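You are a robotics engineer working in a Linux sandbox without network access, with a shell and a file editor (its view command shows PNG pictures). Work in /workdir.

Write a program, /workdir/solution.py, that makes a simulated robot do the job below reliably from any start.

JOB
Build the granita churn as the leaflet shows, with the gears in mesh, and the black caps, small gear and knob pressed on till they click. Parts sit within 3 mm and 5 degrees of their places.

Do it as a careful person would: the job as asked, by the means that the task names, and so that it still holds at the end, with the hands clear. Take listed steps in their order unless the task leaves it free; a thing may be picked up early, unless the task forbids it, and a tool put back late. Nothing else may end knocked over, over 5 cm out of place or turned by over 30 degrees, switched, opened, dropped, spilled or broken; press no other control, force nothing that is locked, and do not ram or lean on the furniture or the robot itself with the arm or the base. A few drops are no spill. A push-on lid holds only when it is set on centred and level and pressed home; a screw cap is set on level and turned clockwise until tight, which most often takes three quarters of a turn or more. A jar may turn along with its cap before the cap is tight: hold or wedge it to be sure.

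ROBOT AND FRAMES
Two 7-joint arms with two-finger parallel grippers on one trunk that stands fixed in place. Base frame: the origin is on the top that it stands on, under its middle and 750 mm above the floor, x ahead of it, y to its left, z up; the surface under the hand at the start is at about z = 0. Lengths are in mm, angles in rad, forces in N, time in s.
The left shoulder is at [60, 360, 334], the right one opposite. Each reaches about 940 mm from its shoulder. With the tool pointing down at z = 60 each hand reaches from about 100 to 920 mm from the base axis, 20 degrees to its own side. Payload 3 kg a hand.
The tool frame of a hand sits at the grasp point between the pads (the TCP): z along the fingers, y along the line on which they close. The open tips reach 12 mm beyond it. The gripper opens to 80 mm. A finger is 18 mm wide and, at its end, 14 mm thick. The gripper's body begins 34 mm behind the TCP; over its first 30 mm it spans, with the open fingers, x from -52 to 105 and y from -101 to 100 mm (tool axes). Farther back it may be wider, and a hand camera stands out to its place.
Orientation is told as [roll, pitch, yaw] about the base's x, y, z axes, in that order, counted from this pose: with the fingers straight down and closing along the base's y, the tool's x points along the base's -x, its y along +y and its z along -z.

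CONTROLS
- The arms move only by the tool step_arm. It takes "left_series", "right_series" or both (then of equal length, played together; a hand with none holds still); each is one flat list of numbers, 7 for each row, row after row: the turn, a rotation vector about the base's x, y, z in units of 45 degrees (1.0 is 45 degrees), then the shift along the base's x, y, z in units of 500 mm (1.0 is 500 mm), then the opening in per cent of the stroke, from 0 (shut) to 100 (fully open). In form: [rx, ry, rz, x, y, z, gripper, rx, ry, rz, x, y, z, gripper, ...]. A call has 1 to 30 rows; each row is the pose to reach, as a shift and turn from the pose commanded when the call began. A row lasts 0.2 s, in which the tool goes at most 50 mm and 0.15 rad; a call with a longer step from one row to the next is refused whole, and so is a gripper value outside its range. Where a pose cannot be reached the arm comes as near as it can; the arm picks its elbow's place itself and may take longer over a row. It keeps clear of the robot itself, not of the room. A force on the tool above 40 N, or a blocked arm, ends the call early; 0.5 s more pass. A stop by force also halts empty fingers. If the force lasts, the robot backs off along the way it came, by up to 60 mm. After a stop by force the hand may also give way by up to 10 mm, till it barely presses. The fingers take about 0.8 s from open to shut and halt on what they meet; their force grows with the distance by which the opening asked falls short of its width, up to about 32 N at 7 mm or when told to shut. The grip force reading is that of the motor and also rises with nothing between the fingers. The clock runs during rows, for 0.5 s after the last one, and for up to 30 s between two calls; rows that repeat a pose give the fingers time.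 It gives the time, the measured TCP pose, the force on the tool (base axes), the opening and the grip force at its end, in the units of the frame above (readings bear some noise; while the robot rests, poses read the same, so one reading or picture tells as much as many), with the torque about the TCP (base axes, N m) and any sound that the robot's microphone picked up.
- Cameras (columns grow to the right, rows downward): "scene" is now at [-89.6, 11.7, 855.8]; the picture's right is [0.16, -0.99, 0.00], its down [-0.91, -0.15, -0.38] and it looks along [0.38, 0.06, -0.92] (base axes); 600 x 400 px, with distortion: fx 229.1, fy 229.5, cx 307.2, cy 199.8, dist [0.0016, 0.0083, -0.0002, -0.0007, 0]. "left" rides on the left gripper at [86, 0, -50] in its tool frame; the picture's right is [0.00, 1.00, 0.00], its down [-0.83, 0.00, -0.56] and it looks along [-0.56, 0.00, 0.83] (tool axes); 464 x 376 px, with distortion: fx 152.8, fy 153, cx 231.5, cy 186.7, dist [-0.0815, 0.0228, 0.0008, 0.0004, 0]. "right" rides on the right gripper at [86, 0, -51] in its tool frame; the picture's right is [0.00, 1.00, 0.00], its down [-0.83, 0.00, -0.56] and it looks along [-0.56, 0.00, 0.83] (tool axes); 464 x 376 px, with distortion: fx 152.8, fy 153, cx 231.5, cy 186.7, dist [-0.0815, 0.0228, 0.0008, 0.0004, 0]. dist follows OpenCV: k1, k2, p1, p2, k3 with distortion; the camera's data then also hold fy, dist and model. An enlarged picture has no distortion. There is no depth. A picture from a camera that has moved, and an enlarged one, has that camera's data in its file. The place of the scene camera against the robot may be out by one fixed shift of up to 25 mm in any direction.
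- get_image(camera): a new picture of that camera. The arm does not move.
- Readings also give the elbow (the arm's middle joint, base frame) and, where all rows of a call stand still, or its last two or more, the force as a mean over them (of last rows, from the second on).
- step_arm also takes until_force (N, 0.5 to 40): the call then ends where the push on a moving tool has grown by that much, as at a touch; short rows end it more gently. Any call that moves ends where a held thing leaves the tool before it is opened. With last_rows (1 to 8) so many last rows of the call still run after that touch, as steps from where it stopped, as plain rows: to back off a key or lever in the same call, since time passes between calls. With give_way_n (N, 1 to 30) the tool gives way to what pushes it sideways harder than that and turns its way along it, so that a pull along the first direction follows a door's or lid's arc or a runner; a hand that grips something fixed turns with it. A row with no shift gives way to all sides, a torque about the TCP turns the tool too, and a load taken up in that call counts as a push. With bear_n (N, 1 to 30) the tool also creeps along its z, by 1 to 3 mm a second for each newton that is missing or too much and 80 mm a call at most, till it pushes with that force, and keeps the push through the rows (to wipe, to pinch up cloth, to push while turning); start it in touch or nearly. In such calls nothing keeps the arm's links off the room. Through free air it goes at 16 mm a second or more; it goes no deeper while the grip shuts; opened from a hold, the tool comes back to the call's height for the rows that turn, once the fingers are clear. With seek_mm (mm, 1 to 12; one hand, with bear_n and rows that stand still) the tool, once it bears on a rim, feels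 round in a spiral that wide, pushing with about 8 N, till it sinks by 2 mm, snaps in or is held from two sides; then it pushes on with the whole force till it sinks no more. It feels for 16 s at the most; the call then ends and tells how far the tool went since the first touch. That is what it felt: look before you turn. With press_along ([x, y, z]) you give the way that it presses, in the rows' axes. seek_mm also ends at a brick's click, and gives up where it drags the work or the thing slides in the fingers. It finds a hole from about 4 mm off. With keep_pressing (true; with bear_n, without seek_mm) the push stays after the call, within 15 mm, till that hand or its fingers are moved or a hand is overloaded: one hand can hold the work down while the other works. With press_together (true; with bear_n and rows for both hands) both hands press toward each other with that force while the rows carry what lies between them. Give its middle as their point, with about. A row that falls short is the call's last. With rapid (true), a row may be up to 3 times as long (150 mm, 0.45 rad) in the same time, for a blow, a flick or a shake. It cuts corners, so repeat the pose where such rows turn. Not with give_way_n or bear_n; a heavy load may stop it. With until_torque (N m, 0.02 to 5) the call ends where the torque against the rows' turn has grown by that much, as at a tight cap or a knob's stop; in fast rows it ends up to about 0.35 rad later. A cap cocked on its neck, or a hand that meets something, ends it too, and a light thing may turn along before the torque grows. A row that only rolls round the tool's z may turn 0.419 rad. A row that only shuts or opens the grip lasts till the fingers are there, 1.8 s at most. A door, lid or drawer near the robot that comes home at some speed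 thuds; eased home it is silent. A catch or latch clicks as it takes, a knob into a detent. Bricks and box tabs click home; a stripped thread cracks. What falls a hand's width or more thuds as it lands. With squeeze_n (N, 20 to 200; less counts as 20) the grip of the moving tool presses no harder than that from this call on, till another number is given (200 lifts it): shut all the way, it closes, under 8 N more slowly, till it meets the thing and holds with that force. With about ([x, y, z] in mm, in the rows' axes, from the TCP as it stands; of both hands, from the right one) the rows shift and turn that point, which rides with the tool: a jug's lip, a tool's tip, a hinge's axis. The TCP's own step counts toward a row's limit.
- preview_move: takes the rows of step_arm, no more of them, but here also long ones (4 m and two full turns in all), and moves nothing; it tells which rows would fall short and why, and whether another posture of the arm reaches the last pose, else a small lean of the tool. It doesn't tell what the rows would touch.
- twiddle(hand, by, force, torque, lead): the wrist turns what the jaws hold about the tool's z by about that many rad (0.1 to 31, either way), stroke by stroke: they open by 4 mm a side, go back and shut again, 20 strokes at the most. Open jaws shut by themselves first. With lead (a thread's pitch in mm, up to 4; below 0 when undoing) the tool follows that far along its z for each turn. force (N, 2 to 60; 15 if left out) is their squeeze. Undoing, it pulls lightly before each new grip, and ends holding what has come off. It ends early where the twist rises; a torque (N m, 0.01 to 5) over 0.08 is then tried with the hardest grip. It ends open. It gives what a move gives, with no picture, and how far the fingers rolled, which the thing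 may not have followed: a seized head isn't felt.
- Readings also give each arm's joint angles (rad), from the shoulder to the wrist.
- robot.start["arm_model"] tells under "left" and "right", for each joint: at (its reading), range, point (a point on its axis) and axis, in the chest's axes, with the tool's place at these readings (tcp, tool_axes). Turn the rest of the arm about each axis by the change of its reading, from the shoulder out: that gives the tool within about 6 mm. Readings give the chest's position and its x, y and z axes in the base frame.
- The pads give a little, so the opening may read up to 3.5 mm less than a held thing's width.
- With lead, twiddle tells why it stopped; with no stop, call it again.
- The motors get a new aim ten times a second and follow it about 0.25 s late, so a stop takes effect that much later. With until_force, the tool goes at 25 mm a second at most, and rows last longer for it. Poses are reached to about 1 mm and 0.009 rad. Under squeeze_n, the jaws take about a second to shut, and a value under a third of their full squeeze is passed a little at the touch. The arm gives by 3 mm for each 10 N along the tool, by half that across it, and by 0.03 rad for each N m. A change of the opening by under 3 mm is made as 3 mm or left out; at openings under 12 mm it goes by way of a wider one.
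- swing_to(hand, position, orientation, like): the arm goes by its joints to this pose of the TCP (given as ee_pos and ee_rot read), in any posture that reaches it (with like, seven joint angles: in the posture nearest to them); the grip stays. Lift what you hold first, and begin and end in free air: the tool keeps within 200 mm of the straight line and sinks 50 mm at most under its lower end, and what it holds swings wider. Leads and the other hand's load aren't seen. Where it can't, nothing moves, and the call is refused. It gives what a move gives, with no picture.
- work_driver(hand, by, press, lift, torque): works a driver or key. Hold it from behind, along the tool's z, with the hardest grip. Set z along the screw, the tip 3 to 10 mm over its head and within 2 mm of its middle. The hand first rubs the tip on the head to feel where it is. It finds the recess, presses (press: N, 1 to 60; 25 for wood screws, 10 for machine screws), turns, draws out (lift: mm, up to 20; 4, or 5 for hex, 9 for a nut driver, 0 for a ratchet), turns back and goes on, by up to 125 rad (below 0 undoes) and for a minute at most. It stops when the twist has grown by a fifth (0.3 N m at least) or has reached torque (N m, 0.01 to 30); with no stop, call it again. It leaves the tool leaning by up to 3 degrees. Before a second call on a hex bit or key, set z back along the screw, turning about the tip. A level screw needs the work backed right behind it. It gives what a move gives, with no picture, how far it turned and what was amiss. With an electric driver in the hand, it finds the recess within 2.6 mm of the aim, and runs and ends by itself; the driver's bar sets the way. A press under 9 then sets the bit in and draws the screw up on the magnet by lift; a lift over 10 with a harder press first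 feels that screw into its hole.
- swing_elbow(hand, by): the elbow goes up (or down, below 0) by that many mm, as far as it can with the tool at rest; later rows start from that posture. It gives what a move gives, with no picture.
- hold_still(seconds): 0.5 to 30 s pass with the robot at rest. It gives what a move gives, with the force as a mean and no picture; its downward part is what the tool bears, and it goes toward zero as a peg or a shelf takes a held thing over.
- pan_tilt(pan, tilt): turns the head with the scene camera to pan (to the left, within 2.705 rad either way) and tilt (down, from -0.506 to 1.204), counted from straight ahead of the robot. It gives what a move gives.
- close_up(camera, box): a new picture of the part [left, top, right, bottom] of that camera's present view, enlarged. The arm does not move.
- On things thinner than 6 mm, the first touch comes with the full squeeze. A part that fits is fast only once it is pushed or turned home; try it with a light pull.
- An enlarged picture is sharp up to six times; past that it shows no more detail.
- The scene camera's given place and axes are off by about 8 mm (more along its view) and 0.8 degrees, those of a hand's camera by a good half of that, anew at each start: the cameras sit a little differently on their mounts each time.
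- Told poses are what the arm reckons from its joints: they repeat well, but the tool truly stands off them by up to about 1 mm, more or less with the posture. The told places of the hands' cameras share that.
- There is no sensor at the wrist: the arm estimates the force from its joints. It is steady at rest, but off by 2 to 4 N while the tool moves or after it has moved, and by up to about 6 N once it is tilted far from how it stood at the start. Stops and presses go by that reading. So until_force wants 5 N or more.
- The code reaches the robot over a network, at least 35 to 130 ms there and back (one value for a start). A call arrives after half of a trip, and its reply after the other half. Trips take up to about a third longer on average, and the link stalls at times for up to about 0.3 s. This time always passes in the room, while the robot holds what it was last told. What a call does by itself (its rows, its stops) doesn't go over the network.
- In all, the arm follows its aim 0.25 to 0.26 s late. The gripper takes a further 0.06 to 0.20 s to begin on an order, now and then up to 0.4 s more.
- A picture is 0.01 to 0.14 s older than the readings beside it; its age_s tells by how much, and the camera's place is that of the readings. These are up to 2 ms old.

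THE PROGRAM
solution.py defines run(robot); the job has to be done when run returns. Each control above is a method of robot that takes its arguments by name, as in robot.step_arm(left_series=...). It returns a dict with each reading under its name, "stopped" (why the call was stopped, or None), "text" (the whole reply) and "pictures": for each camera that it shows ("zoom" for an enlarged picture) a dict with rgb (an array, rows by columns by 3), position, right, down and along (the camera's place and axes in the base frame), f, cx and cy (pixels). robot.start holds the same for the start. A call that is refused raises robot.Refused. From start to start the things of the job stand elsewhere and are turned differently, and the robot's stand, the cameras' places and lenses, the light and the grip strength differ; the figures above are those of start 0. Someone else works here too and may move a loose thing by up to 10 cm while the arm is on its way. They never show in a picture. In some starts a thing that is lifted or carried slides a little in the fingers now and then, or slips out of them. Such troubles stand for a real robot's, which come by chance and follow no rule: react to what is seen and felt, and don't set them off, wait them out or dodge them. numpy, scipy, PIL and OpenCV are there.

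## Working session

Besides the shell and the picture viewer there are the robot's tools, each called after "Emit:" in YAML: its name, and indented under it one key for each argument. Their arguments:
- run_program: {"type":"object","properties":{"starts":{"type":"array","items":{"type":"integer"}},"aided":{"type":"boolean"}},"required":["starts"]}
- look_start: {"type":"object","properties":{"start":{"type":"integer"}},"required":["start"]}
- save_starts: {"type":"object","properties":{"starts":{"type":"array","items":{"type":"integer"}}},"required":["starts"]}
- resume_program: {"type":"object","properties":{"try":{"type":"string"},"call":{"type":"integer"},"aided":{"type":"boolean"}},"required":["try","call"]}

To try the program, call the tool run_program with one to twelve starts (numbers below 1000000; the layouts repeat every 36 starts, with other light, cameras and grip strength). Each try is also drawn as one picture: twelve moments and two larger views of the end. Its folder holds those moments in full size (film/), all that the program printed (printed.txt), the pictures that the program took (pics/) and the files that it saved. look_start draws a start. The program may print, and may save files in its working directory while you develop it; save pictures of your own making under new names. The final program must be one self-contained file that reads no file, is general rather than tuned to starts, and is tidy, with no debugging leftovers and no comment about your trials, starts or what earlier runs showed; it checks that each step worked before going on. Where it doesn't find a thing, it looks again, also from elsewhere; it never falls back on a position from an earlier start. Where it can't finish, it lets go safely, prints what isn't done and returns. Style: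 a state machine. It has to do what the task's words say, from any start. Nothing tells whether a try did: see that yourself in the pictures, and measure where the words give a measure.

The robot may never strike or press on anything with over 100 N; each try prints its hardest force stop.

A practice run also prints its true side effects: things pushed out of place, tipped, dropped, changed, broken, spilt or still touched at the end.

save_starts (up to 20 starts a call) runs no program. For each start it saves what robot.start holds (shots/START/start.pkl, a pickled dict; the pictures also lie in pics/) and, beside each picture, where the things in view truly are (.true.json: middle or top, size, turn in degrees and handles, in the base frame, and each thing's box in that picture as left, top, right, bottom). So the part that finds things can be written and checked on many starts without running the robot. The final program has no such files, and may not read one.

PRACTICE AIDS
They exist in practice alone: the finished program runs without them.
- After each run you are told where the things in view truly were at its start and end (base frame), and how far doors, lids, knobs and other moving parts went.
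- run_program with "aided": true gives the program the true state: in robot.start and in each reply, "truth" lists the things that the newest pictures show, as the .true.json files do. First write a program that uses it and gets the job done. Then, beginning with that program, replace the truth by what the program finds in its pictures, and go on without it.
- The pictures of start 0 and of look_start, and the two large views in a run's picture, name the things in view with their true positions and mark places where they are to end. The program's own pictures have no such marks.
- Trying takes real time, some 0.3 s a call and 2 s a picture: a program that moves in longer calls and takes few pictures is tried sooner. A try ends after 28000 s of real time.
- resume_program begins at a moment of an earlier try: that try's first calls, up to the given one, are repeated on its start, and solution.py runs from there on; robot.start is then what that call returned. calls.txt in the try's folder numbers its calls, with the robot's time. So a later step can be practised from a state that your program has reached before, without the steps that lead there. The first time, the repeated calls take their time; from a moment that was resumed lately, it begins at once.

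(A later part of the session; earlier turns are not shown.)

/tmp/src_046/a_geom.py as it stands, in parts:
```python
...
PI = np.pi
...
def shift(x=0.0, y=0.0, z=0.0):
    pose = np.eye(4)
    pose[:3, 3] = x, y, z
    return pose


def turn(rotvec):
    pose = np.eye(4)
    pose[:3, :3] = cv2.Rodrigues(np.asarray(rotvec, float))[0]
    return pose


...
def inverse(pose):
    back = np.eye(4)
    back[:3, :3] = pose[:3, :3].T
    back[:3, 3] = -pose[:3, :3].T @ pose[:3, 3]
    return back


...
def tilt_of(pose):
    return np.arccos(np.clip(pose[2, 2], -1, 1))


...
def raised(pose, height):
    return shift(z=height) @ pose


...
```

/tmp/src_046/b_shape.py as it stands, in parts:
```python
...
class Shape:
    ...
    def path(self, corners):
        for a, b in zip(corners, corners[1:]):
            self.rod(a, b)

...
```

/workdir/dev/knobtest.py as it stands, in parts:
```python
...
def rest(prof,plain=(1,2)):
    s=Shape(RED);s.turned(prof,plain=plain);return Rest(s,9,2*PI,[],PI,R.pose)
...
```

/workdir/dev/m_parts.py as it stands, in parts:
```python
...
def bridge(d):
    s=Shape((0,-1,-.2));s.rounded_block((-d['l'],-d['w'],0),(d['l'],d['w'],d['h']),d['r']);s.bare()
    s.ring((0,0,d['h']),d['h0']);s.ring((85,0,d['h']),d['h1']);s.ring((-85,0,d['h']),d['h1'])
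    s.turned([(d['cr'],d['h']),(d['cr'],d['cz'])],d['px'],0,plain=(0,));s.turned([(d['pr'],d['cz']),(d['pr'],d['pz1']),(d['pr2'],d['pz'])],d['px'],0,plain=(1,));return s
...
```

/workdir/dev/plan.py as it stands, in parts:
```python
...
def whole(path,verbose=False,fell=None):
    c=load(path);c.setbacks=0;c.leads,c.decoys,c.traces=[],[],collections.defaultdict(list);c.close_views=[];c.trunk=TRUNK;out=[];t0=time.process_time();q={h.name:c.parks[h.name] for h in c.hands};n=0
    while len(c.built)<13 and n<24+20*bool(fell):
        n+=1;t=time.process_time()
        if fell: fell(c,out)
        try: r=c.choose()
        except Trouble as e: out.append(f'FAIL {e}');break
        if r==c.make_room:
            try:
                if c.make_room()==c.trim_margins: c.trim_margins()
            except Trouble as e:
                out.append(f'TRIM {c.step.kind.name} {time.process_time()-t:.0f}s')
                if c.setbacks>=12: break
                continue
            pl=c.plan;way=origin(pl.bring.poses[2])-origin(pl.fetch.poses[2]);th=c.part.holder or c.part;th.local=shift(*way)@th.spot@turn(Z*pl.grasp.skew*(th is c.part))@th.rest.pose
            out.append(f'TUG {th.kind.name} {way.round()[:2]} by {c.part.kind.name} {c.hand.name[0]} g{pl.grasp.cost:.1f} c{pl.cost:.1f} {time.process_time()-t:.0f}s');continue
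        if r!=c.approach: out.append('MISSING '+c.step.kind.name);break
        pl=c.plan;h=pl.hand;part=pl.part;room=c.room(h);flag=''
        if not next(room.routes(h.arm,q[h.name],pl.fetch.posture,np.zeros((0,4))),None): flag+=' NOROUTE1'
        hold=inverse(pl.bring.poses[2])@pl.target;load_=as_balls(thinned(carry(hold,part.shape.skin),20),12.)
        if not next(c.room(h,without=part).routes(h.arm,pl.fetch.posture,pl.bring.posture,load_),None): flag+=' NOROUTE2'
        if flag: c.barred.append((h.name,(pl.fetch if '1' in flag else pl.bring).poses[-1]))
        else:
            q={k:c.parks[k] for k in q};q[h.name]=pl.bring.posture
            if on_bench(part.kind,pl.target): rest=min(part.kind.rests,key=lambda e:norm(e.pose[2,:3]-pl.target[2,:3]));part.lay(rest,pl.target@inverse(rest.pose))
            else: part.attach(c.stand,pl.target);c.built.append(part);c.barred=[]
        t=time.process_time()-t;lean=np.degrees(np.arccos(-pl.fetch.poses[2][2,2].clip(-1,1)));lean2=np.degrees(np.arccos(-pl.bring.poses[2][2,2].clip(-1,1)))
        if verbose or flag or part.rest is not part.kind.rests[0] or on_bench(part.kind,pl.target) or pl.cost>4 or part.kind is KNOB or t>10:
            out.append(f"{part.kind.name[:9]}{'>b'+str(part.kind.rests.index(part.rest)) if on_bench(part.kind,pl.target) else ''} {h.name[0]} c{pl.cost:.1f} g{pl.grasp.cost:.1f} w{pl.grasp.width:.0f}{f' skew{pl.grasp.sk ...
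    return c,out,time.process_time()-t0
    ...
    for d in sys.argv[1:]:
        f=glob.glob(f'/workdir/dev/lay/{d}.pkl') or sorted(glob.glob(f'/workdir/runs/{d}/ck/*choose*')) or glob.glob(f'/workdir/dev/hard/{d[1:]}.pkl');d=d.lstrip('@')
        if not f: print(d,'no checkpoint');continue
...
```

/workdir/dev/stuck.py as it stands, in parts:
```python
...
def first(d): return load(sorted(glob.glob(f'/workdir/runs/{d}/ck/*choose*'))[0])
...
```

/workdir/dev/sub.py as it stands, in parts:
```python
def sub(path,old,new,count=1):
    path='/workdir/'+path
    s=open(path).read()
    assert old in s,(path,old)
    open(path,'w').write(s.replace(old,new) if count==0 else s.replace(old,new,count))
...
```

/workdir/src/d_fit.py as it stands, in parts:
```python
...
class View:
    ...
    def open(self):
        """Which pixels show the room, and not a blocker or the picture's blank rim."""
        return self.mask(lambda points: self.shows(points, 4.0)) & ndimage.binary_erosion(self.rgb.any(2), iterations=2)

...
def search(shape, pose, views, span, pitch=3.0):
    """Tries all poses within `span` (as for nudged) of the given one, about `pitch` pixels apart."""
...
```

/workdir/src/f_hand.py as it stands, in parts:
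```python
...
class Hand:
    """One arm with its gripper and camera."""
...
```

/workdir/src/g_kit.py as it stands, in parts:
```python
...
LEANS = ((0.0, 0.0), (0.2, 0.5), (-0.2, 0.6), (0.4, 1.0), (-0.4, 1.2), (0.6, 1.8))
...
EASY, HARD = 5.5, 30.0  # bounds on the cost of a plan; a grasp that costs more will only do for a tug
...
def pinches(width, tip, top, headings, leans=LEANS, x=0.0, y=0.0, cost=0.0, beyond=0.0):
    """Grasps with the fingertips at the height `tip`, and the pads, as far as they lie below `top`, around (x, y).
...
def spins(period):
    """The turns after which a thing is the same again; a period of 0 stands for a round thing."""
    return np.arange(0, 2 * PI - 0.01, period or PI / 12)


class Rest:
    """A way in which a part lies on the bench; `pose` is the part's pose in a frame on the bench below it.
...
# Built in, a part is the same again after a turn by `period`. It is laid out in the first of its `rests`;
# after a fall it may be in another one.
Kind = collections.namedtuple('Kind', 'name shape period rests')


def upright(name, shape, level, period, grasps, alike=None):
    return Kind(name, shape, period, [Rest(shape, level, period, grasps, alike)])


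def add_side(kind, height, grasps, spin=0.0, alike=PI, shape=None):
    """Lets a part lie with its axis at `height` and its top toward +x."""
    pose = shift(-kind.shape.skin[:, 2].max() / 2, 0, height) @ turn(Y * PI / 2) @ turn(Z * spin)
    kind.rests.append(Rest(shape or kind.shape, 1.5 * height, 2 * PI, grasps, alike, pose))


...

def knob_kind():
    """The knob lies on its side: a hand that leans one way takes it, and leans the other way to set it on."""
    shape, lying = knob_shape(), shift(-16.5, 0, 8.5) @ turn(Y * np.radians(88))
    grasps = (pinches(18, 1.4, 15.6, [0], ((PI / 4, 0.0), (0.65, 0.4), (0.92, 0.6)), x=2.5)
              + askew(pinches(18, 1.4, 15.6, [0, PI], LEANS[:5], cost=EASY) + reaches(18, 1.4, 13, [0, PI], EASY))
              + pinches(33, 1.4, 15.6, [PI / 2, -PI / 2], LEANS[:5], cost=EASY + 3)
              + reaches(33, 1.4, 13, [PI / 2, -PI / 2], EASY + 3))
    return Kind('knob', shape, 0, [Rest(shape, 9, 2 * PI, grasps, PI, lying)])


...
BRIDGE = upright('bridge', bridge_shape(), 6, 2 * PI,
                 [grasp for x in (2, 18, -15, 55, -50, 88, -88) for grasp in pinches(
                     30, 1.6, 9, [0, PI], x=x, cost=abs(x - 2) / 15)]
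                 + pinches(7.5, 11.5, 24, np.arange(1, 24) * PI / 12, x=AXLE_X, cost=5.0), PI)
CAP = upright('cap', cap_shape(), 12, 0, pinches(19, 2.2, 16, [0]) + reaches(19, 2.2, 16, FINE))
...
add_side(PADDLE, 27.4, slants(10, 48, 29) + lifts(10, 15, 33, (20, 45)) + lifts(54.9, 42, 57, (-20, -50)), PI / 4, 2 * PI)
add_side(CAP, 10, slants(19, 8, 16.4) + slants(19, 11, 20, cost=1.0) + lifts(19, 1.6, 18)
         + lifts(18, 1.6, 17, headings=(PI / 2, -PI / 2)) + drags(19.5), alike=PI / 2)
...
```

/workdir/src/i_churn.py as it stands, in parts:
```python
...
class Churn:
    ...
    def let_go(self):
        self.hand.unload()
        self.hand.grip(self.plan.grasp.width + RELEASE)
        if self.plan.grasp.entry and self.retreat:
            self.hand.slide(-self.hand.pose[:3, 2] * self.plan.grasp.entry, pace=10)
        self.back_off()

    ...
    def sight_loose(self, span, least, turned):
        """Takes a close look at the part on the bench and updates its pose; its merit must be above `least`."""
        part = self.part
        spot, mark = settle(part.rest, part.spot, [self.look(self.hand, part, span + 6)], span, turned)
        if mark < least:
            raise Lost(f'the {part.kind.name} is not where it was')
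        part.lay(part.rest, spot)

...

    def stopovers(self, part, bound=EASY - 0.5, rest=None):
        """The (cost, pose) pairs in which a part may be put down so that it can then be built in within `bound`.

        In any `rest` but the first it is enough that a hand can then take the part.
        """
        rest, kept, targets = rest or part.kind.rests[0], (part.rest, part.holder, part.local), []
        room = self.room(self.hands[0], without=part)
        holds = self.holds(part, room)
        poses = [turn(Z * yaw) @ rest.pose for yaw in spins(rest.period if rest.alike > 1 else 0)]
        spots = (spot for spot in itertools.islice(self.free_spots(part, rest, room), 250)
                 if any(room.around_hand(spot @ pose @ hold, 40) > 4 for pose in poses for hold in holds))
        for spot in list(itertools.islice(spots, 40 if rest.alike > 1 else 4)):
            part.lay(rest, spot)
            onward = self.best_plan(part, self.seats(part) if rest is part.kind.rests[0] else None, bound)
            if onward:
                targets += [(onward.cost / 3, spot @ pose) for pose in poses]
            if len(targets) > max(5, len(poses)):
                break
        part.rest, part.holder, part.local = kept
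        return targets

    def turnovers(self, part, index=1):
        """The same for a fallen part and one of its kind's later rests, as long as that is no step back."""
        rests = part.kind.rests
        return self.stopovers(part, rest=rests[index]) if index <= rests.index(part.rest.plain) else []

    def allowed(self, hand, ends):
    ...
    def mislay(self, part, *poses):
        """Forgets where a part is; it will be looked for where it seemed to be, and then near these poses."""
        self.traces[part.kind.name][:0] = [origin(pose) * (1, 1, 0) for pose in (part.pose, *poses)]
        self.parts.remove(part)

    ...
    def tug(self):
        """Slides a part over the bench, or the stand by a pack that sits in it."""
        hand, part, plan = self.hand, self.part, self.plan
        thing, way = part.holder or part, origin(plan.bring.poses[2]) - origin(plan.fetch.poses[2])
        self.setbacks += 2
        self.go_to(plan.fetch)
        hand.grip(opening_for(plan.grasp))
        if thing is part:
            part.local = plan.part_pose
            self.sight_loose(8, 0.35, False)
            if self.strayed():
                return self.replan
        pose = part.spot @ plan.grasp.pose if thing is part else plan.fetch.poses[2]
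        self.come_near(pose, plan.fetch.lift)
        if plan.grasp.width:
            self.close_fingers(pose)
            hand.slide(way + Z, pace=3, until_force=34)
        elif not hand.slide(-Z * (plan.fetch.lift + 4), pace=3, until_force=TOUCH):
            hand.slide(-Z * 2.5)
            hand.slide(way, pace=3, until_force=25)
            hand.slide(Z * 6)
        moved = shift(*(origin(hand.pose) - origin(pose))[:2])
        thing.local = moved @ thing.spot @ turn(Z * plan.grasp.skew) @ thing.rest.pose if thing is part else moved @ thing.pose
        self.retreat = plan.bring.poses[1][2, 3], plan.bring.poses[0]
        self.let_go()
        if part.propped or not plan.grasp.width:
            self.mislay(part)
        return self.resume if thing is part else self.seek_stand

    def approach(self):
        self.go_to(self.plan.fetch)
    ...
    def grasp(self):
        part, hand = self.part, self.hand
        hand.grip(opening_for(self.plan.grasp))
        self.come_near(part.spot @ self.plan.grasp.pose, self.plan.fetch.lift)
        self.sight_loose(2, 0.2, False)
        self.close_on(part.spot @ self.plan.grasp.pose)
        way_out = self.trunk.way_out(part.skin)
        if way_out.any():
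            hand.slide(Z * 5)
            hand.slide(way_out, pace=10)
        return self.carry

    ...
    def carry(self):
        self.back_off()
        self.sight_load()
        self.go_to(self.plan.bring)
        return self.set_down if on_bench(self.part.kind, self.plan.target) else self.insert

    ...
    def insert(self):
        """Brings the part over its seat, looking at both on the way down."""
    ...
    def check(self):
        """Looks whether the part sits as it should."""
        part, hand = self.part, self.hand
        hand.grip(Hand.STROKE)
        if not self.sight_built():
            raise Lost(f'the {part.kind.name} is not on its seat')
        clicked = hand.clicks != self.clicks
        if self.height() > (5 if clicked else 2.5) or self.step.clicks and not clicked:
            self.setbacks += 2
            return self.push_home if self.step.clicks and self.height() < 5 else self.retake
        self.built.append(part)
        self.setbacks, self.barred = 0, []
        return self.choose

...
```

```bash
cd /workdir && grep -nE "TROUBLE|NEW (gear b)|plan bridge|identify|HELD|thud|REFUSED" runs/051_start220/log.txt | cut -c1-230 | head -30
```

```text
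89: 138.8      HELD off chiller pack [ 0.3  1.2 -2.9] tilt 0 0
260: 280.2    REFUSED swing_to it found no way there; nothing moved [ 50. 161. 217.] [ 0.28  0.32  1.33  2.28 -0.43  0.83 -0.2 ]
264: 293.9    REFUSED swing_to it found no way there; nothing moved [ 50. 161. 217.] [ 0.28  0.32  1.33  2.28 -0.43  0.83 -0.2 ]
268: 303.2    REFUSED swing_to it found no way there; nothing moved [ 50. 161. 217.] [ 0.28  0.32  1.33  2.28 -0.43  0.83 -0.2 ]
270: 303.2 TROUBLE the right arm found no clear way
301: 337.4    REFUSED swing_to it found no way there; nothing moved [418. 245. 287.] [ 1.    0.33 -0.01  1.93 -1.51  0.24 -1.61]
306: 350.1      HELD off chiller pack [ 0.6 -1.   1.9] tilt 1 0
532: 576.1      plan bridge left cost 8.7 grasp 8 5.6 fetch 7.78 [ 177. -106.   25.    0.  -11.   48.] bring 0.63 [337. 179.  25.   0. -11. 135.] cpu 4.3
557: 608.0 TROUBLE the left arm found no clear way
560: 608.0      plan bridge left cost 8.7 grasp 8 5.6 fetch 7.78 [ 177. -106.   25.    0.  -11.   48.] bring 1.77 [305. -96. 166.   0. -12.  43.] cpu 0.0
568: 608.0 TROUBLE the left arm found no clear way
571: 608.0      plan bridge left cost 8.7 grasp 8 5.6 fetch 7.78 [ 177. -106.   25.    0.  -11.   48.] bring 0.89 [ 360. -343.   25.    0.  -12. -135.] cpu 1.9
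596: 687.1      plan bridge left cost 2.37 grasp 30 0.5 fetch 1.23 [ 360. -377.   15.   -0.   11.   90.] bring 1.13 [306. -61. 155.   0.  11. -92.] cpu 0.2
600: 692.5      NEW gear bridge [361.0, -379.0, 13.0] 90.0 0 was [[176, -67, 13]]
612: 705.9    step_ l (4, [-0.1, -1.7, 96.3], 0)  -> [360.0, -376.4, 145.6] F [1.9, -1.1, 0.6] gap 0.0 stopped in row 4 (left hand): the held thing left the tool {'heard': 'thud'}
613: 705.9 TROUBLE the left hand has lost its load
622: 716.6      NEW gear bridge [348.0, -380.0, 10.0] 99.0 127 was [[176, -67, 13], [361, -379, 13]]
656: 738.3      identify bridge 3 0.8 (0, 'PROPPED', array([ 357.45, -379.15,   17.6 , -128.18,    0.03,   98.58])) mine [ 353.8 -379.8   14.6] true [348.0, -380.0, 10.0] yaw 99.0 tilt 127 z [-10.0, 30.0]
660: 738.3 TROUBLE there is no clear way to take the bridge
665: 738.3 TROUBLE there is no clear way to take the bridge
670: 738.3 TROUBLE there is no clear way to take the bridge
675: 738.3 TROUBLE there is no clear way to take the bridge
680: 738.3 TROUBLE there is no clear way to take the bridge
```

```bash
cd /workdir && sed -n 479,522p runs/051_start223/log.txt | grep -v "edges" | cut -c1-260; grep -h -A12 "plan bridge" runs/05[01]_*/log.txt | grep settle | awk '{print $NF}' | sort -n | tr '\n' ' '
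```

```text
 444.0      plan bridge right cost 8.9 grasp 30 7.0 fetch 8.1 [ 237. -122.   16.    0.   23.   89.] bring 0.51 [285.  77.  16.  -0.  23.  60.] cpu 4.2
 444.0 STATE approach 7 bridge calls 359
 451.4    swing l   -> [527.6, 217.3, 503.6] F [-1.6, -0.1, 1.4] gap 80.0  
 454.1    swing l   -> [260.6, 489.4, 620.2] F [-0.9, -1.6, -0.3] gap 80.0  
 456.8    swing r   -> [414.3, -356.1, 421.8] F [1.3, 0.1, -0.5] gap 80.0  
 458.6    swing r   -> [302.7, -154.7, 240.7] F [2.2, -0.2, -0.1] gap 80.0  
 460.0    swing r   -> [235.8, -122.7, 146.4] F [1.5, 0.4, 0.2] gap 80.0  
 460.0      settle [ 0.68  0.8  -0.05] at [ 236.18 -211.83  -90.77] 0.97
 460.0 STATE grasp 7 bridge calls 366
 461.4    step_ r (1, [0.0, 0.0, 0.0], 42)  -> [235.9, -122.7, 146.4] F [1.3, 0.4, 0.2] gap 41.9  
 466.6    step_ r (4, [1.5, 0.1, -95.5], 42) {'until_force': 16.0} -> [238.4, -122.1, 50.4] F [1.1, 0.2, -0.5] gap 41.9  
 466.6      NEW gear bridge [240.0, -160.0, 13.0] -91.0 0 was [[236, -213, 13]]
 466.6      settle [-1.5   3.54 -0.24] at [ 239.74 -210.38  -91.02] 0.46
 468.4    step_ r (5, [2.9, 0.9, -29.5], 42) {'until_force': 8.0} -> [241.0, -120.9, 21.1] F [1.0, -0.7, -0.4] gap 41.9  
 469.4    step_ r (2, [0.3, -0.3, -5.2], 42)  -> [241.1, -120.8, 16.5] F [0.7, 0.1, -1.2] gap 41.9  
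 470.8    step_ r (1, [0.0, 0.0, 0.0], 0)  -> [241.9, -121.3, 16.3] F [0.9, -0.1, 1.0] gap 29.3  
 470.8      fit fit_load [ 0.17  0.05 -0.11 -0.46  0.11  0.25] 0.66
 470.8 STATE carry 7 bridge calls 373
 472.1    step_ r (3, [0.0, 0.0, 34.6], 0)  -> [241.4, -122.0, 50.0] F [1.3, -1.8, -2.9] gap 29.3  
 473.4    step_ r (4, [-4.9, 0.1, 95.9], 0)  -> [236.4, -121.2, 146.4] F [1.3, -0.5, -3.2] gap 29.3  
 473.4      NEW gear bridge [236.0, -160.0, 143.0] -91.0 0 was [[236, -213, 13], [240, -160, 13]]
 473.4      fit fit_load [-0.13 -0.07  0.06 -0.01 -0.16  0.05] 0.7
 475.4    swing r   -> [285.2, 77.1, 146.1] F [0.6, 0.1, -1.2] gap 29.3  
 475.4 STATE set_down 7 bridge calls 378
 475.4      NEW gear bridge [265.0, 44.0, 143.0] -120.0 0 was [[236, -213, 13], [240, -160, 13], [236, -160, 143]]
 475.4      fit fit_load [-0.01  0.01  0.05 -0.04 -0.02  0.02] 0.67
 476.9    step_ r (4, [-0.3, 0.9, -94.6], 0)  -> [284.5, 78.8, 52.0] F [0.0, -0.5, -1.1] gap 29.3  
 478.7    step_ r (6, [-0.0, -0.0, -30.0], 0) {'until_force': 7.0} -> [285.0, 78.6, 21.6] F [-0.9, -1.3, -1.8] gap 29.3  
 480.2    step_ r (5, [-0.0, -0.0, -5.7], 0) {'until_force': 5} -> [284.7, 78.4, 16.4] F [0.4, 0.2, 0.1] gap 29.3  
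 481.1    step_ r (1, [0.0, 0.0, 0.0], 39)  -> [284.7, 78.3, 16.4] F [0.6, 0.3, -0.4] gap 39.4  
 482.3    step_ r (3, [0.0, 0.0, 34.5], 39)  -> [284.6, 77.6, 50.2] F [0.7, 0.2, -0.5] gap 39.4  
 483.6    step_ r (4, [0.0, -0.3, 95.7], 39)  -> [284.3, 77.9, 146.0] F [0.0, 1.2, 0.7] gap 39.4  
 483.6 STATE choose 7 bridge calls 385
 483.6      plan bridge left cost 1.58 grasp 30 0.0 fetch 0.09 [ 239.   -2.   13.    0.    0. -120.] bring 1.2 [ 355. -224.  154.    0.    0.  -92.] cpu 0.1
 483.6 STATE approach 7 bridge calls 385
 486.6    swing r   -> [508.9, -268.5, 405.9] F [0.4, -1.0, 1.6] gap 39.4  
 489.3    swing r   -> [280.4, -559.7, 599.8] F [-0.2, -0.1, -1.4] gap 39.4  
 491.3    swing l   -> [457.2, 233.6, 391.6] F [-1.1, 0.4, -0.8] gap 80.0  
 493.1    swing l   -> [238.7, -2.0, 142.8] F [-0.6, -0.8, 1.4] gap 80.0  
 493.1      NEW gear bridge [265.0, 45.0, 13.0] -120.0 0 was [[236, -213, 13], [240, -160, 13], [236, -160, 143], [265, 44, 143]]
 493.1      settle [-10.38  -1.33 179.91] at [244.04   9.66  59.91] 0.54
 493.1 STATE replan 7 bridge calls 391
 493.1 STATE choose 7 bridge calls 391
 493.1      plan bridge left cost 1.51 grasp 30 0.0 fetch 0.08 [ 245.   11.   13.    0.    0. -120.] bring 1.43 [ 355. -224.  154.    0.    0.   88.] cpu 0.2
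0.46 0.53 0.54 0.55 0.55 0.74 0.76 0.77 0.78 0.82 0.82 0.82 0.83 0.83 0.83 0.84 0.85 0.87 0.87 0.88 0.89 0.89 0.91 0.92 0.92 0.92 0.93 0.93 0.93 0.93 0.93 0.94 0.94 0.94 0.94 0.95 0.95 0.96 0.96 0.96 0.97 0.97 0.97 0.97 0.97 0.97 
```

```bash
cd /workdir && cat > dev/merits.py <<'E'
import glob,re,collections,sys
D=collections.defaultdict(list)
for f in sorted(glob.glob('/workdir/runs/04[5-9]*/log.txt')+glob.glob('/workdir/runs/05*/log.txt')):
    L=open(f).read().split('\n');st=None
    for i,l in enumerate(L):
        m=re.match(r'\s*\S+ STATE (\w+) \d+ (.*) calls',l)
        if m: st=m.groups()
        if ' settle ' in l and st:
            lost='TROUBLE' in L[i+1]
            D[st[1],st[0]].append((float(l.split()[-1]),lost,f.split('/')[-2],l.split()[0]))
for k in sorted(D):
    v=sorted(D[k]);print(k,len(v),' '.join(f"{m:.2f}{'L' if lost else ''}" for m,lost,_,_ in v[:16]),'| med',v[len(v)//2][0])
    if len(sys.argv)>1: print([x for x in v if not x[1] and x[0]<float(sys.argv[1])])
E
python3 dev/merits.py; cat src/d_fit.py | sed -n 1,302p | grep -n "^def \|^class \|    def "
```

```text
('bridge', 'approach') 58 0.54 0.55 0.55 0.74 0.79 0.81 0.82 0.82 0.85 0.88 0.88 0.89 0.89 0.90 0.91 0.91 | med 0.95
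('bridge', 'grasp') 56 0.46 0.53 0.70 0.72 0.76 0.77 0.78 0.78 0.80 0.82 0.83 0.83 0.83 0.83 0.84 0.85 | med 0.89
('can', 'approach') 52 0.67 0.68 0.74 0.75 0.76 0.76 0.76 0.77 0.77 0.77 0.77 0.78 0.78 0.78 0.78 0.78 | med 0.81
('can', 'grasp') 52 0.05L 0.46 0.48 0.51 0.53 0.53 0.55 0.56 0.58 0.58 0.59 0.59 0.60 0.61 0.62 0.62 | med 0.68
('can', 'tug') 2 0.58 0.73 | med 0.73
('cap', 'approach') 95 0.00L 0.09L 0.64 0.67 0.67 0.70 0.72 0.72 0.73 0.74 0.74 0.75 0.76 0.76 0.76 0.76 | med 0.83
('cap', 'grasp') 88 0.00L 0.00L 0.00L 0.00L 0.48 0.50 0.50 0.58 0.61 0.61 0.62 0.63 0.63 0.64 0.64 0.66 | med 0.8
('cap', 'tug') 7 0.55 0.68 0.76 0.78 0.82 0.84 0.87 | med 0.78
('chiller pack', 'approach') 254 0.06L 0.14L 0.22L 0.27L 0.54 0.57 0.60 0.60 0.61 0.62 0.62 0.63 0.64 0.64 0.65 0.66 | med 0.84
('chiller pack', 'grasp') 243 0.42 0.48 0.48 0.50 0.51 0.52 0.55 0.55 0.56 0.57 0.58 0.58 0.59 0.60 0.60 0.60 | med 0.8
('chiller pack', 'tug') 7 0.81 0.82 0.83 0.84 0.85 0.85 0.89 | med 0.84
('knob', 'approach') 58 0.50 0.56 0.57 0.60 0.60 0.62 0.67 0.72 0.73 0.74 0.74 0.76 0.76 0.77 0.78 0.79 | med 0.83
('knob', 'grasp') 50 0.00L 0.00L 0.00L 0.47 0.58 0.59 0.59 0.60 0.61 0.63 0.65 0.67 0.67 0.67 0.68 0.68 | med 0.77
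('knob', 'tug') 4 0.81 0.94 0.95 0.95 | med 0.95
('large gear', 'approach') 67 0.39 0.44 0.46 0.55 0.72 0.74 0.74 0.74 0.74 0.75 0.75 0.76 0.76 0.77 0.77 0.77 | med 0.8
('large gear', 'grasp') 44 0.00L 0.00L 0.00L 0.38 0.44 0.47 0.49 0.58 0.62 0.63 0.64 0.70 0.70 0.71 0.71 0.71 | med 0.74
('lid', 'approach') 48 0.65 0.66 0.71 0.76 0.76 0.78 0.81 0.82 0.82 0.82 0.83 0.83 0.84 0.84 0.84 0.86 | med 0.89
('lid', 'grasp') 47 0.00L 0.46 0.47 0.52 0.57 0.58 0.59 0.60 0.62 0.63 0.64 0.69 0.69 0.70 0.71 0.71 | med 0.85
('paddle', 'approach') 60 0.03L 0.59 0.60 0.62 0.62 0.66 0.68 0.72 0.72 0.73 0.73 0.74 0.75 0.75 0.75 0.76 | med 0.8
('paddle', 'grasp') 55 0.68 0.69 0.69 0.70 0.70 0.70 0.71 0.71 0.72 0.72 0.72 0.73 0.73 0.74 0.74 0.74 | med 0.8
('small gear', 'approach') 53 0.43 0.48 0.53 0.59 0.65 0.66 0.73 0.74 0.75 0.76 0.77 0.78 0.79 0.79 0.80 0.80 | med 0.82
('small gear', 'grasp') 43 0.00L 0.00L 0.54 0.57 0.64 0.66 0.67 0.69 0.70 0.71 0.74 0.75 0.76 0.76 0.76 0.76 | med 0.78
('small gear', 'tug') 1 0.80 | med 0.8
4:def camera_pose(picture):
12:def sample(image, pixels):
22:def tones_of(rgb, floor):
28:def wood_tone(tones, guess=(0.24, 0.5), spread=0.3):
40:def window(values, limits, soft):
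44:class View:
47:    def __init__(self, picture, pose, blockers=(), wood=None):
58:    def colours(self):
71:    def mask(self, test):
78:    def open(self):
82:    def claim(self, shape, pose):
89:    def colour_match(self, paint):
93:    def likeness(self, paint):
97:    def matrix(self):
100:    def project(self, points):
104:    def contains(self, pixels, border=3):
107:    def rays(self, pixels):
111:    def on_level(self, pixels, z):
116:    def pixel_size(self, point):
120:    def blurred(self, sigma):
124:    def shows(self, points, margin=1.5):
133:def edge_normals(shape, pose, view, points, directions):
145:def visible_edges(shape, pose, view, spacing=5.0):
156:def edge_count(shape, pose, views):
160:def edge_strength(change, expected):
167:def nearest_edges(view, pixels, normals, expected, reach):
185:def best_step(shape, pose, views, steps, blur):
202:def search(shape, pose, views, span, pitch=3.0):
214:def pixel_slopes(view, pose, points, normals):
223:def fit(shape, pose, views, freedom, reaches=(8, 5, 3, 2, 2), camera_freedom=np.zeros(6)):
259:def best_fit(shape, starts, views, freedom):
263:def fit_camera(shape, pose, views, known):
283:def evidence(shape, pose, view):
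```

```bash
cd /workdir && cat > dev/slips2.py <<'E'
import glob,re,collections
for f in sorted(glob.glob('/workdir/runs/0[345]*/log.txt')):
    L=open(f).read().split('\n');st=None
    for i,l in enumerate(L):
        m=re.match(r'\s*\S+ STATE (\w+) \d+ (.*) calls',l)
        if m: st=m.groups()
        if 'TROUBLE' in l and 'lost its load' in l:
            key={'cap':'locking cap','can':'freezing can','lid':'can lid','bridge':'gear bridge','paddle':'churn paddle','knob':'crank knob'}.get(st[1],st[1])
            new=[x for x in L[i:i+60] if 'NEW '+key in x][:1]
            z=re.search(r'-> \[\S+ \S+ (\S+)\]',L[i-1])
            print(f.split('/')[-2],st,z and z.group(1),new and re.search(r'\] (\S+ \S+) was',new[0]).group(1).split()[1],new and re.search(r'(\S+)\] ',new[0]).group(1))
E
python3 dev/slips2.py | sort -k3 | awk '{print}' | cut -c1-100; ls -d runs/0[345]*/log.txt | wc -l
```

```text
049_start188 ('carry', 'bridge') 144.4 0 13.0
051_start220 ('carry', 'bridge') 145.6 127 10.0
039_start72 ('lower', 'bridge') 165.2 0 153.0
050_start247 ('carry', 'bridge') 212.4 127 10.0
044_start123 ('carry', 'bridge') 47.9 0 13.0
046_start192 ('carry', 'can') 141.6 0 53.0
051_start218 ('carry', 'can') 211.3 0 53.0
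036_start75 ('carry', 'can') 238.1 90 42.0
044_start101 ('carry', 'cap') 187.4 90 10.0
043_start139 ('carry', 'cap') 209.5 180 9.0
040_start82 ('lower', 'chiller pack') 119.8 0 59.0
046_start192 ('lower', 'chiller pack') 120.1 0 59.0
048_start189 ('grasp', 'chiller pack') 122.0 0 47.0
048_start194 ('grasp', 'chiller pack') 122.9 [] []
044_start123 ('carry', 'chiller pack') 123.6 0 47.0
044_start123 ('carry', 'chiller pack') 124.5 0 47.0
040_start82 ('carry', 'chiller pack') 129.8 0 47.0
049_start186 ('carry', 'chiller pack') 130.7 0 47.0
049_start188 ('lower', 'chiller pack') 134.9 0 59.0
045_start157 ('carry', 'chiller pack') 137.1 0 47.0
046_start181 ('carry', 'chiller pack') 208.3 90 33.0
045_start153 ('carry', 'chiller pack') 210.8 0 47.0
044_start66 ('carry', 'chiller pack') 217.1 [] []
044_start130 ('carry', 'chiller pack') 217.7 90 33.0
046_start181 ('carry', 'chiller pack') 218.4 0 47.0
049_start188 ('carry', 'chiller pack') 219.3 [] []
044_start130 ('carry', 'chiller pack') 220.6 90 10.0
045_start157 ('carry', 'chiller pack') 260.3 0 47.0
046_start180 ('carry', 'chiller pack') 268.0 90 10.0
051_start218 ('carry', 'knob') 173.6 87 9.0
044_start66 ('carry', 'knob') 198.6 87 9.0
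047_start183 ('carry', 'knob') 216.2 87 9.0
044_start66 ('set_down', 'knob') 31.0 87 9.0
036_start40 ('carry', 'knob') 51.9 87 9.0
049_start186 ('carry', 'large gear') 144.6 0 13.0
037_start77 ('carry', 'lid') 130.2 0 14.0
046_start192 ('carry', 'lid') 154.1 0 14.0
049_start186 ('carry', 'paddle') 139.1 90 27.0
046_start184 ('carry', 'paddle') 252.9 90 27.0
047_start183 ('carry', 'paddle') 356.8 0 75.0
049_start186 ('carry', 'small gear') 137.8 180 11.0
049_start186 ('carry', 'small gear') 145.8 0 11.0
117
```

```bash
cd /workdir && cat src/c_parts.py | sed -n 1,192p | sed -n '/def pack_shape/,$p' | head -130; grep -n "skew" src/*.py dev/*.py | cut -c1-150
```

```text
def pack_shape():
    shape = Shape(BLUE)
    shape.rounded_block((-33.05, -10.05, 0), (33.05, 10.05, 94.1), 3.0)
    return shape


def striped_pack_shape():
    """The stripes are not quite in the middle, which tells a fallen pack's top from its foot."""
    shape = pack_shape()
    for y, z, half in itertools.product((10.1, -10.1), (23.7, 37.8, 52, 66.1), (2.1, -2.1)):
        shape.rod((-24, y, z + half), (24, y, z + half))
    return shape


def can_shape():
    shape = Shape(GREY)
    for z, radius in ((0, 42), (105, 42), (105, 39.9)):
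        shape.ring((0, 0, z), radius)
    shape.rod((0, 0, 0), (0, 0, 105), 42)
    shape.cone(0, 0, 42, 0, 42, 3)
    for angle in np.arange(18) * PI / 9:
        shape.block((39.9, -7.2, 0), (41.3, 7.2, 105), turn(Z * angle))
    return shape


def paddle_shape():
    shape = Shape(GREY)
    shape.turned([(5, 77.7), (5, 134.6), (4, 134.6), (4, 147.2), (2.8, 149)], plain=(0, 3))
    shape.cone(0, 0, 5, 0, 5, 77.7)
    for pose in QUARTERS:
        shape.block((0, -1.5, 0), (37.3, 1.5, 77.7), pose)
        for y in (1.5, -1.5):
            shape.path(carry(pose, [(6, y, 77.7), (37.3, y, 77.7), (37.3, y, 4)]))
            shape.path(carry(pose, [(6, y, 0), (34, y, 0)]))
    return shape


def lid_shape():
    shape = Shape(WHITE)
    shape.turned([(44, 7), (44, 10.3), (14, 10.3), (14, 27)])
    shape.ring((0, 0, 27), 5.6)
    shape.ring((0, 0, 0), 37)
    shape.cone(0, 0, 37, 0, 39.3, 7)
    return shape


def bridge_shape():
    """The axle of the large gear stands on +x."""
    shape, top = Shape(TEAL), BRIDGE_THICKNESS
    shape.rounded_block((-99.2, -15.05, 0), (99.2, 15.05, top - 0.2), 0.0)
    shape.bare()
    for x, radius in ((0, 5.8), (POST_X, 4.5), (-POST_X, 4.5)):
        shape.ring((x, 0, top - 0.2), radius)
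    shape.turned([(8.05, top - 0.2), (8.05, top + 0.9), (4, top + 0.9), (4, 23.5), (2.8, 25.3)], AXLE_X, plain=(0, 3))
    return shape


def cap_shape():
    shape = Shape(BLACK)
    shape.turned([(10, 0), (10, 16), (8, 18)])
    shape.ring((0, 0, 0), BORE)
    return shape


def add_teeth(shape, count, root, tip, half, phase=0.0):
    for angle in phase + np.arange(count) * 2 * PI / count:
        pose, top = turn(Z * angle), GEAR_THICKNESS - 0.9
        shape.path(carry(pose, [(tip, 0, 0.9), (tip, 0, top)]))
        for side in (1, -1):
            shape.path(carry(pose, [(root + 0.5, side * half, top), (tip, side * 0.3, top)]))
        flank = [(root - 1, half), (root + 0.5, half), (tip, 0.3)]
        shape.hull(carry(pose, [(x, side * y, z) for x, y in flank for side in (1, -1) for z in (0.9, top)]))


def small_gear_shape():
    """A tooth points along x."""
    shape = Shape(ORANGE)
    shape.turned([(9.65, 0), (9.65, GEAR_THICKNESS)], plain=(0, 1))
    shape.turned([(8.5, GEAR_THICKNESS), (8.5, 20.5), (7, 22)], plain=(0,))
    shape.ring((0, 0, 0), BORE)
    add_teeth(shape, 12, 9.65, 13.7, 1.4)
    return shape


def with_crank_pin(shape):
    shape.turned([(2.95, GEAR_THICKNESS), (2.95, 24.3), (2.2, 25.9)], CRANK_RADIUS, plain=(1,))
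    return shape


def large_gear_shape():
    """The crank pin stands on +x, between two teeth."""
    shape = Shape(YELLOW)
    shape.turned([(21.65, 0), (21.65, GEAR_THICKNESS)], plain=(0,))
    shape.ring((0, 0, GEAR_THICKNESS), BORE)
    add_teeth(shape, 24, 21.65, 25.7, 1.1, CRANK_TO_TOOTH)
    shape.bare()
    return with_crank_pin(shape)


def knob_shape():
    """The bore is in the narrow end, at the origin."""
    shape = Shape(RED)
    shape.turned([(8.25, 0), (8.25, 14.8), (9.25, 28), (7, 32.9)], plain=(1, 2))
    return shape


def trunk_shape(shoulders):
    """The camera's mast and the arms' feet, which overhang the bench."""
    shape = Shape()
    shape.turned([(45, 0), (45, 85)])
    shape.rounded_block((-92, -27, 83), (74, 27, 107), 0.0)
    shape.rod((0, 0, 105), (-140, 0, 800), 16)
    for x, y, _ in shoulders:
        shape.turned([(73, 0), (70, 33), (FOOT_RADIUS, 33), (FOOT_RADIUS, 260)], x, y)
        shape.rounded_block((x - 150, y - 92, 0), (x - 12, y + 92, 25), 0.0)
        shape.rounded_block((x - 140, y - 72, 25), (x - 20, y + 72, 80), 0.0)
    return shape


@functools.cache
def hand_shape(gap):
    """The gripper with its camera, in the tool's frame."""
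    shape = Shape()
    for side in (1, -1):
        for sections in ([(9, 0, 14.5, 11.7), (9.5, 0, 17, -7)],
                         [(9.5, 8, 17, -7), (10.5, 10, 26, -25), (10.5, 10, 26.5, -36)]):
            shape.hull([(x, side * (gap / 2 + y), z) for half, inner, outer, z in sections
                        for x in (half, -half) for y in (inner, outer)])
    body = [(14, 92, -34.5), (19, 101, -50), (20, 104, -101), (32, 35, -101)]
    shape.hull([(a * x, b * y, z) for x, y, z in body for a in (1, -1) for b in (1, -1)])
src/g_kit.py:12:# The closing fingers turn the part on the bench by `skew`. They come in along their own axis for the last `entry` mm.
src/g_kit.py:13:Grasp = collections.namedtuple('Grasp', 'pose width cost skew entry', defaults=[0.0, 0.0])
src/g_kit.py:41:def askew(grasps):
src/g_kit.py:43:    return grasps + [Grasp(turn(Z * skew) @ grasp.pose, grasp.width, grasp.cost + 3 + 4 * abs(skew), skew)
src/g_kit.py:44:                     for grasp in grasps for skew in (0.3, -0.3, 0.65, -0.65)]
src/g_kit.py:91:                  if not grasp.skew and (tool := tilt @ turn(Z * yaw) @ grasp.pose)[2, 2] < -0.4]
src/g_kit.py:139:              + askew(pinches(18, 1.4, 15.6, [0, PI], LEANS[:5], cost=EASY) + reaches(18, 1.4, 13, [0, PI], EASY))
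src/g_kit.py:147:               askew(pinches(20, 75.8, 92, [0]) + reaches(20, 75.8, 92, [0]))
src/g_kit.py:236:    return min(Hand.STROKE, (grasp.width + 18 * abs(np.sin(grasp.skew))) / np.cos(grasp.skew) + 12)
src/g_kit.py:241:    return inverse(rest.pose) @ turn(-Z * grasp.skew) @ grasp.pose
src/i_churn.py:568:        thing.local = moved @ thing.spot @ turn(Z * plan.grasp.skew) @ thing.rest.pose if thing is part else moved @ thing.pose
src/i_churn.py:615:        part.local = part.local if part.holder else part.spot @ turn(Z * self.plan.grasp.skew) @ part.rest.pose
dev/plan.py:17:            pl=c.plan;way=origin(pl.bring.poses[2])-origin(pl.fetch.poses[2]);th=c.part.holder or c.part;th.local=shift(*way)@th.spot@t
dev/plan.py:31:            out.append(f"{part.kind.name[:9]}{'>b'+str(part.kind.rests.index(part.rest)) if on_bench(part.kind,pl.target) else ''} {h.n
```

```bash
cd /workdir && cp -r src /tmp/src_051 && cat src/a_geom.py | sed -n 1,102p && cat > /tmp/e2.py <<'E'
import sys;sys.path.insert(0,'/workdir/dev')
from sub import *
g='src/g_kit.py';c='src/i_churn.py'
sub(g,'''# The closing fingers turn the part on the bench by `skew`. They come in along their own axis for the last `entry` mm.
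Grasp = collections.namedtuple('Grasp', 'pose width cost skew entry', defaults=[0.0, 0.0])
''','''# The closing fingers move the part on the bench by `swing`. They come in along their own axis for the last `entry` mm.
Grasp = collections.namedtuple('Grasp', 'pose width cost swing entry', defaults=[np.eye(4), 0.0])


def skew_of(grasp):
    """The angle by which the closing fingers turn the part."""
    return np.arccos(min(np.trace(grasp.swing) / 2 - 1, 1))
''')
sub(g,"grasp.cost + 3 + 4 * abs(skew), skew)","grasp.cost + 3 + 4 * abs(skew), turn(Z * skew))")
sub(g,"if not grasp.skew and (tool","if skew_of(grasp) < 0.01 and (tool")
sub(g,"    return min(Hand.STROKE, (grasp.width + 18 * abs(np.sin(grasp.skew))) / np.cos(grasp.skew) + 12)",
"    skew = skew_of(grasp)\n    return min(Hand.STROKE, (grasp.width + 18 * np.sin(skew)) / np.cos(skew) + 12)")
sub(g,"    return inverse(rest.pose) @ turn(-Z * grasp.skew) @ grasp.pose","    return inverse(grasp.swing @ rest.pose) @ grasp.pose")
sub(c,"thing.spot @ turn(Z * plan.grasp.skew) @ thing.rest.pose","thing.spot @ plan.grasp.swing @ thing.rest.pose")
sub(c,"part.spot @ turn(Z * self.plan.grasp.skew) @ part.rest.pose","part.spot @ self.plan.grasp.swing @ part.rest.pose")
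sub(g,'''# after a fall it may be in another one.
Kind = collections.namedtuple('Kind', 'name shape period rests')


def upright(name, shape, level, period, grasps, alike=None):
    return Kind(name, shape, period, [Rest(shape, level, period, grasps, alike)])
''','''# after a fall it may be in another one. Let go in one of its `brinks`, it tips over into the first.
Kind = collections.namedtuple('Kind', 'name shape period rests brinks')


def upright(name, shape, level, period, grasps, alike=None):
    return Kind(name, shape, period, [Rest(shape, level, period, grasps, alike)], [])
''')
sub(g,"[Rest(shape, 9, 2 * PI, grasps, PI, lying)])","[Rest(shape, 9, 2 * PI, grasps, PI, lying)], [])")
sub(g,'''def knob_kind():''','''def add_on_edge(bridge, side):
    """Lets the bridge stand on one of its long edges, or lean from there on its axle; it is taken by the other edge."""
    on_edge = shift(z=15) @ turn(X * side * PI / 2) @ shift(z=-BRIDGE_THICKNESS / 2)
    plumb = [grasp for x in (0, 20, -20, 62, -62, 88, -88)
             for grasp in pinches(BRIDGE_THICKNESS, 15, 30, (0, PI), LEANS + ((0.85, 2.4),), x, cost=abs(x) / 30)]

    def rolled(angle):
        roll = turn(X * side * angle) @ shift(z=-22)
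        return raised(roll, -carry(roll @ on_edge, bridge.shape.skin)[:, 2].min())

    for lying, holding in ((0, [0]), (0.634, [0.35, 0])):
        grasps = [Grasp(rolled(held) @ grasp.pose, grasp.width, grasp.cost + 4 * (lying - held),
                        rolled(held) @ inverse(rolled(lying)), 25) for held in holding for grasp in plumb]
        bridge.rests.append(Rest(bridge.shape, 20, 2 * PI, grasps, PI, rolled(lying) @ on_edge))
    bridge.brinks.append(rolled(-0.45) @ on_edge)


def knob_kind():''')
sub(g,'''add_side(CAP, 10,''','''add_on_edge(BRIDGE, 1)
add_on_edge(BRIDGE, -1)
add_side(CAP, 10,''')
sub(c,'''    def stopovers(self, part, bound=EASY - 0.5, rest=None):
        """The (cost, pose) pairs in which a part may be put down so that it can then be built in within `bound`.

        In any `rest` but the first it is enough that a hand can then take the part.
        """''','''    def stopovers(self, part, bound=EASY - 0.5, rest=None, brinks=()):
        """The (cost, pose) pairs in which a part may be put down so that it can then be built in within `bound`.

        In any `rest` but the first it is enough that a hand can then take the part. It may be let go in `brinks`.
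        """''')
sub(c,'''        poses = [turn(Z * yaw) @ rest.pose for yaw in spins(rest.period if rest.alike > 1 else 0)]
''','''        poses = [turn(Z * yaw) @ pose for pose in brinks or [rest.pose] for yaw in spins(rest.period * (rest.alike > 1))]
''')
sub(c,'''        rests = part.kind.rests
        return self.stopovers(part, rest=rests[index]) if index <= rests.index(part.rest.plain) else []
''','''        rests, brinks = part.kind.rests, part.kind.brinks
        if index > rests.index(part.rest.plain):
            return []
        return self.stopovers(part, brinks=brinks) if brinks and index == 1 else self.stopovers(part, rest=rests[index])
''')
sub(c,'''        """The same for a fallen part and one of its kind's later rests, as long as that is no step back."""''',
'''        """The same for a fallen part and its kind's brinks or one of its later rests, as long as that is no step back."""''')
sub(c,'''        self.let_go()
        self.setbacks += 1
        return self.choose
''','''        self.let_go()
        self.setbacks += 1
        if tilt_of(part.spot) > 0.1 or self.failed == self.lower:
            self.mislay(part)
        return self.resume
''')
sub(c,"        self.setbacks, self.barred = 0, []\n","        self.setbacks, self.barred, self.failed = 0, [], None\n")
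sub(c,'''        """Takes a close look at the part on the bench and updates its pose; its merit must be above `least`."""
        part = self.part
''','''        """Takes a close look at the part on the bench and updates its pose; its merit must be above `least`.

        The bridge has to earn more, as its long edges still match when it has been moved along them.
        """
        part, least = self.part, 0.62 if self.part.rest is BRIDGE.rests[0] else least
''')
sub(c,"self.sight_loose(2, 0.2, False)","self.sight_loose(2, 0.3, False)")
sub('dev/plan.py',"turn(Z*pl.grasp.skew*(th is c.part))","(pl.grasp.swing if th is c.part else np.eye(4))")
sub('dev/plan.py',"{f' skew{pl.grasp.skew}' if pl.grasp.skew else ''}","{f' skew{skew_of(pl.grasp):.2f}' if skew_of(pl.grasp)>.01 else ''}")
E
python3 /tmp/e2.py && ls runs/050_start247/ck | tail -8 && ls runs/051_start220/ck | tail -8
```

```text
"""Builds the granita churn of the leaflet with a two-armed robot.

The program is a state machine (class Churn, at the end of the file). It rests on
  - shapes of the parts and of the hand, which serve both for seeing and for keeping clear,
  - an edge fitter that finds a shape's pose in calibrated pictures,
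  - a survey that maps the bench and proposes where each part lies,
  - an arm model that chooses postures and ways between them.
Lengths are in mm, angles in rad; a pose is a 4 x 4 matrix.
"""
import collections
import contextlib
import functools
import itertools

import cv2
import numpy as np
from scipy import ndimage
from scipy.sparse.csgraph import dijkstra
from scipy.spatial import ConvexHull, cKDTree
from scipy.spatial.transform import Rotation

# ---------------------------------------------------------------- poses

PI = np.pi
X, Y, Z = np.eye(3)
POINTING_DOWN = np.diag([-1.0, 1.0, -1.0, 1.0])


def shift(x=0.0, y=0.0, z=0.0):
    pose = np.eye(4)
    pose[:3, 3] = x, y, z
    return pose


def turn(rotvec):
    pose = np.eye(4)
    pose[:3, :3] = cv2.Rodrigues(np.asarray(rotvec, float))[0]
    return pose


def standing(x, y, z=0.0, yaw=0.0):
    return shift(x, y, z) @ turn(Z * yaw)


def inverse(pose):
    back = np.eye(4)
    back[:3, :3] = pose[:3, :3].T
    back[:3, 3] = -pose[:3, :3].T @ pose[:3, 3]
    return back


def carry(pose, points):
    return np.asarray(points, float) @ pose[:3, :3].T + pose[:3, 3]


def tool_at(x, y, z, heading=0.0, lean=0.0):
    """A tool pose; the camera looks along `heading`, and a positive `lean` lifts the camera's side."""
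    return standing(x, y, z, heading) @ turn(Y * lean) @ POINTING_DOWN


def origin(pose):
    return pose[:3, 3].copy()


def yaw_of(pose):
    return np.arctan2(pose[1, 0], pose[0, 0])


def tilt_of(pose):
    return np.arccos(np.clip(pose[2, 2], -1, 1))


def wrap(angle, period=2 * PI):
    return (angle + period / 2) % period - period / 2


def norm(vectors):
    return np.linalg.norm(vectors, axis=-1)


def unit(vectors):
    return vectors / np.maximum(norm(vectors), 1e-9)[..., None]


def rotvec_between(start, end):
    """The turn, about the base's axes, that takes one pose's axes to the other's."""
    return Rotation.from_matrix(end[:3, :3] @ start[:3, :3].T).as_rotvec()


def nudged(pose, step):
    """The pose shifted by step[:3] and turned by step[3:], both in its own axes."""
    return pose @ shift(*step[:3]) @ turn(step[3:])


def raised(pose, height):
    return shift(z=height) @ pose


def circle(count, phase=0.0):
    angles = phase + np.arange(count) * 2 * PI / count
    return np.stack([np.cos(angles), np.sin(angles), np.zeros(count)], 1)

0402_carry.pkl
0406_recover.pkl
0407_seek.pkl
0422_choose.pkl
0435_recover.pkl
0439_seek.pkl
0453_choose.pkl
0453_recover.pkl
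0426_carry.pkl
0426_recover.pkl
0438_choose.pkl
0449_carry.pkl
0451_recover.pkl
0452_seek.pkl
0466_choose.pkl
0466_recover.pkl
```

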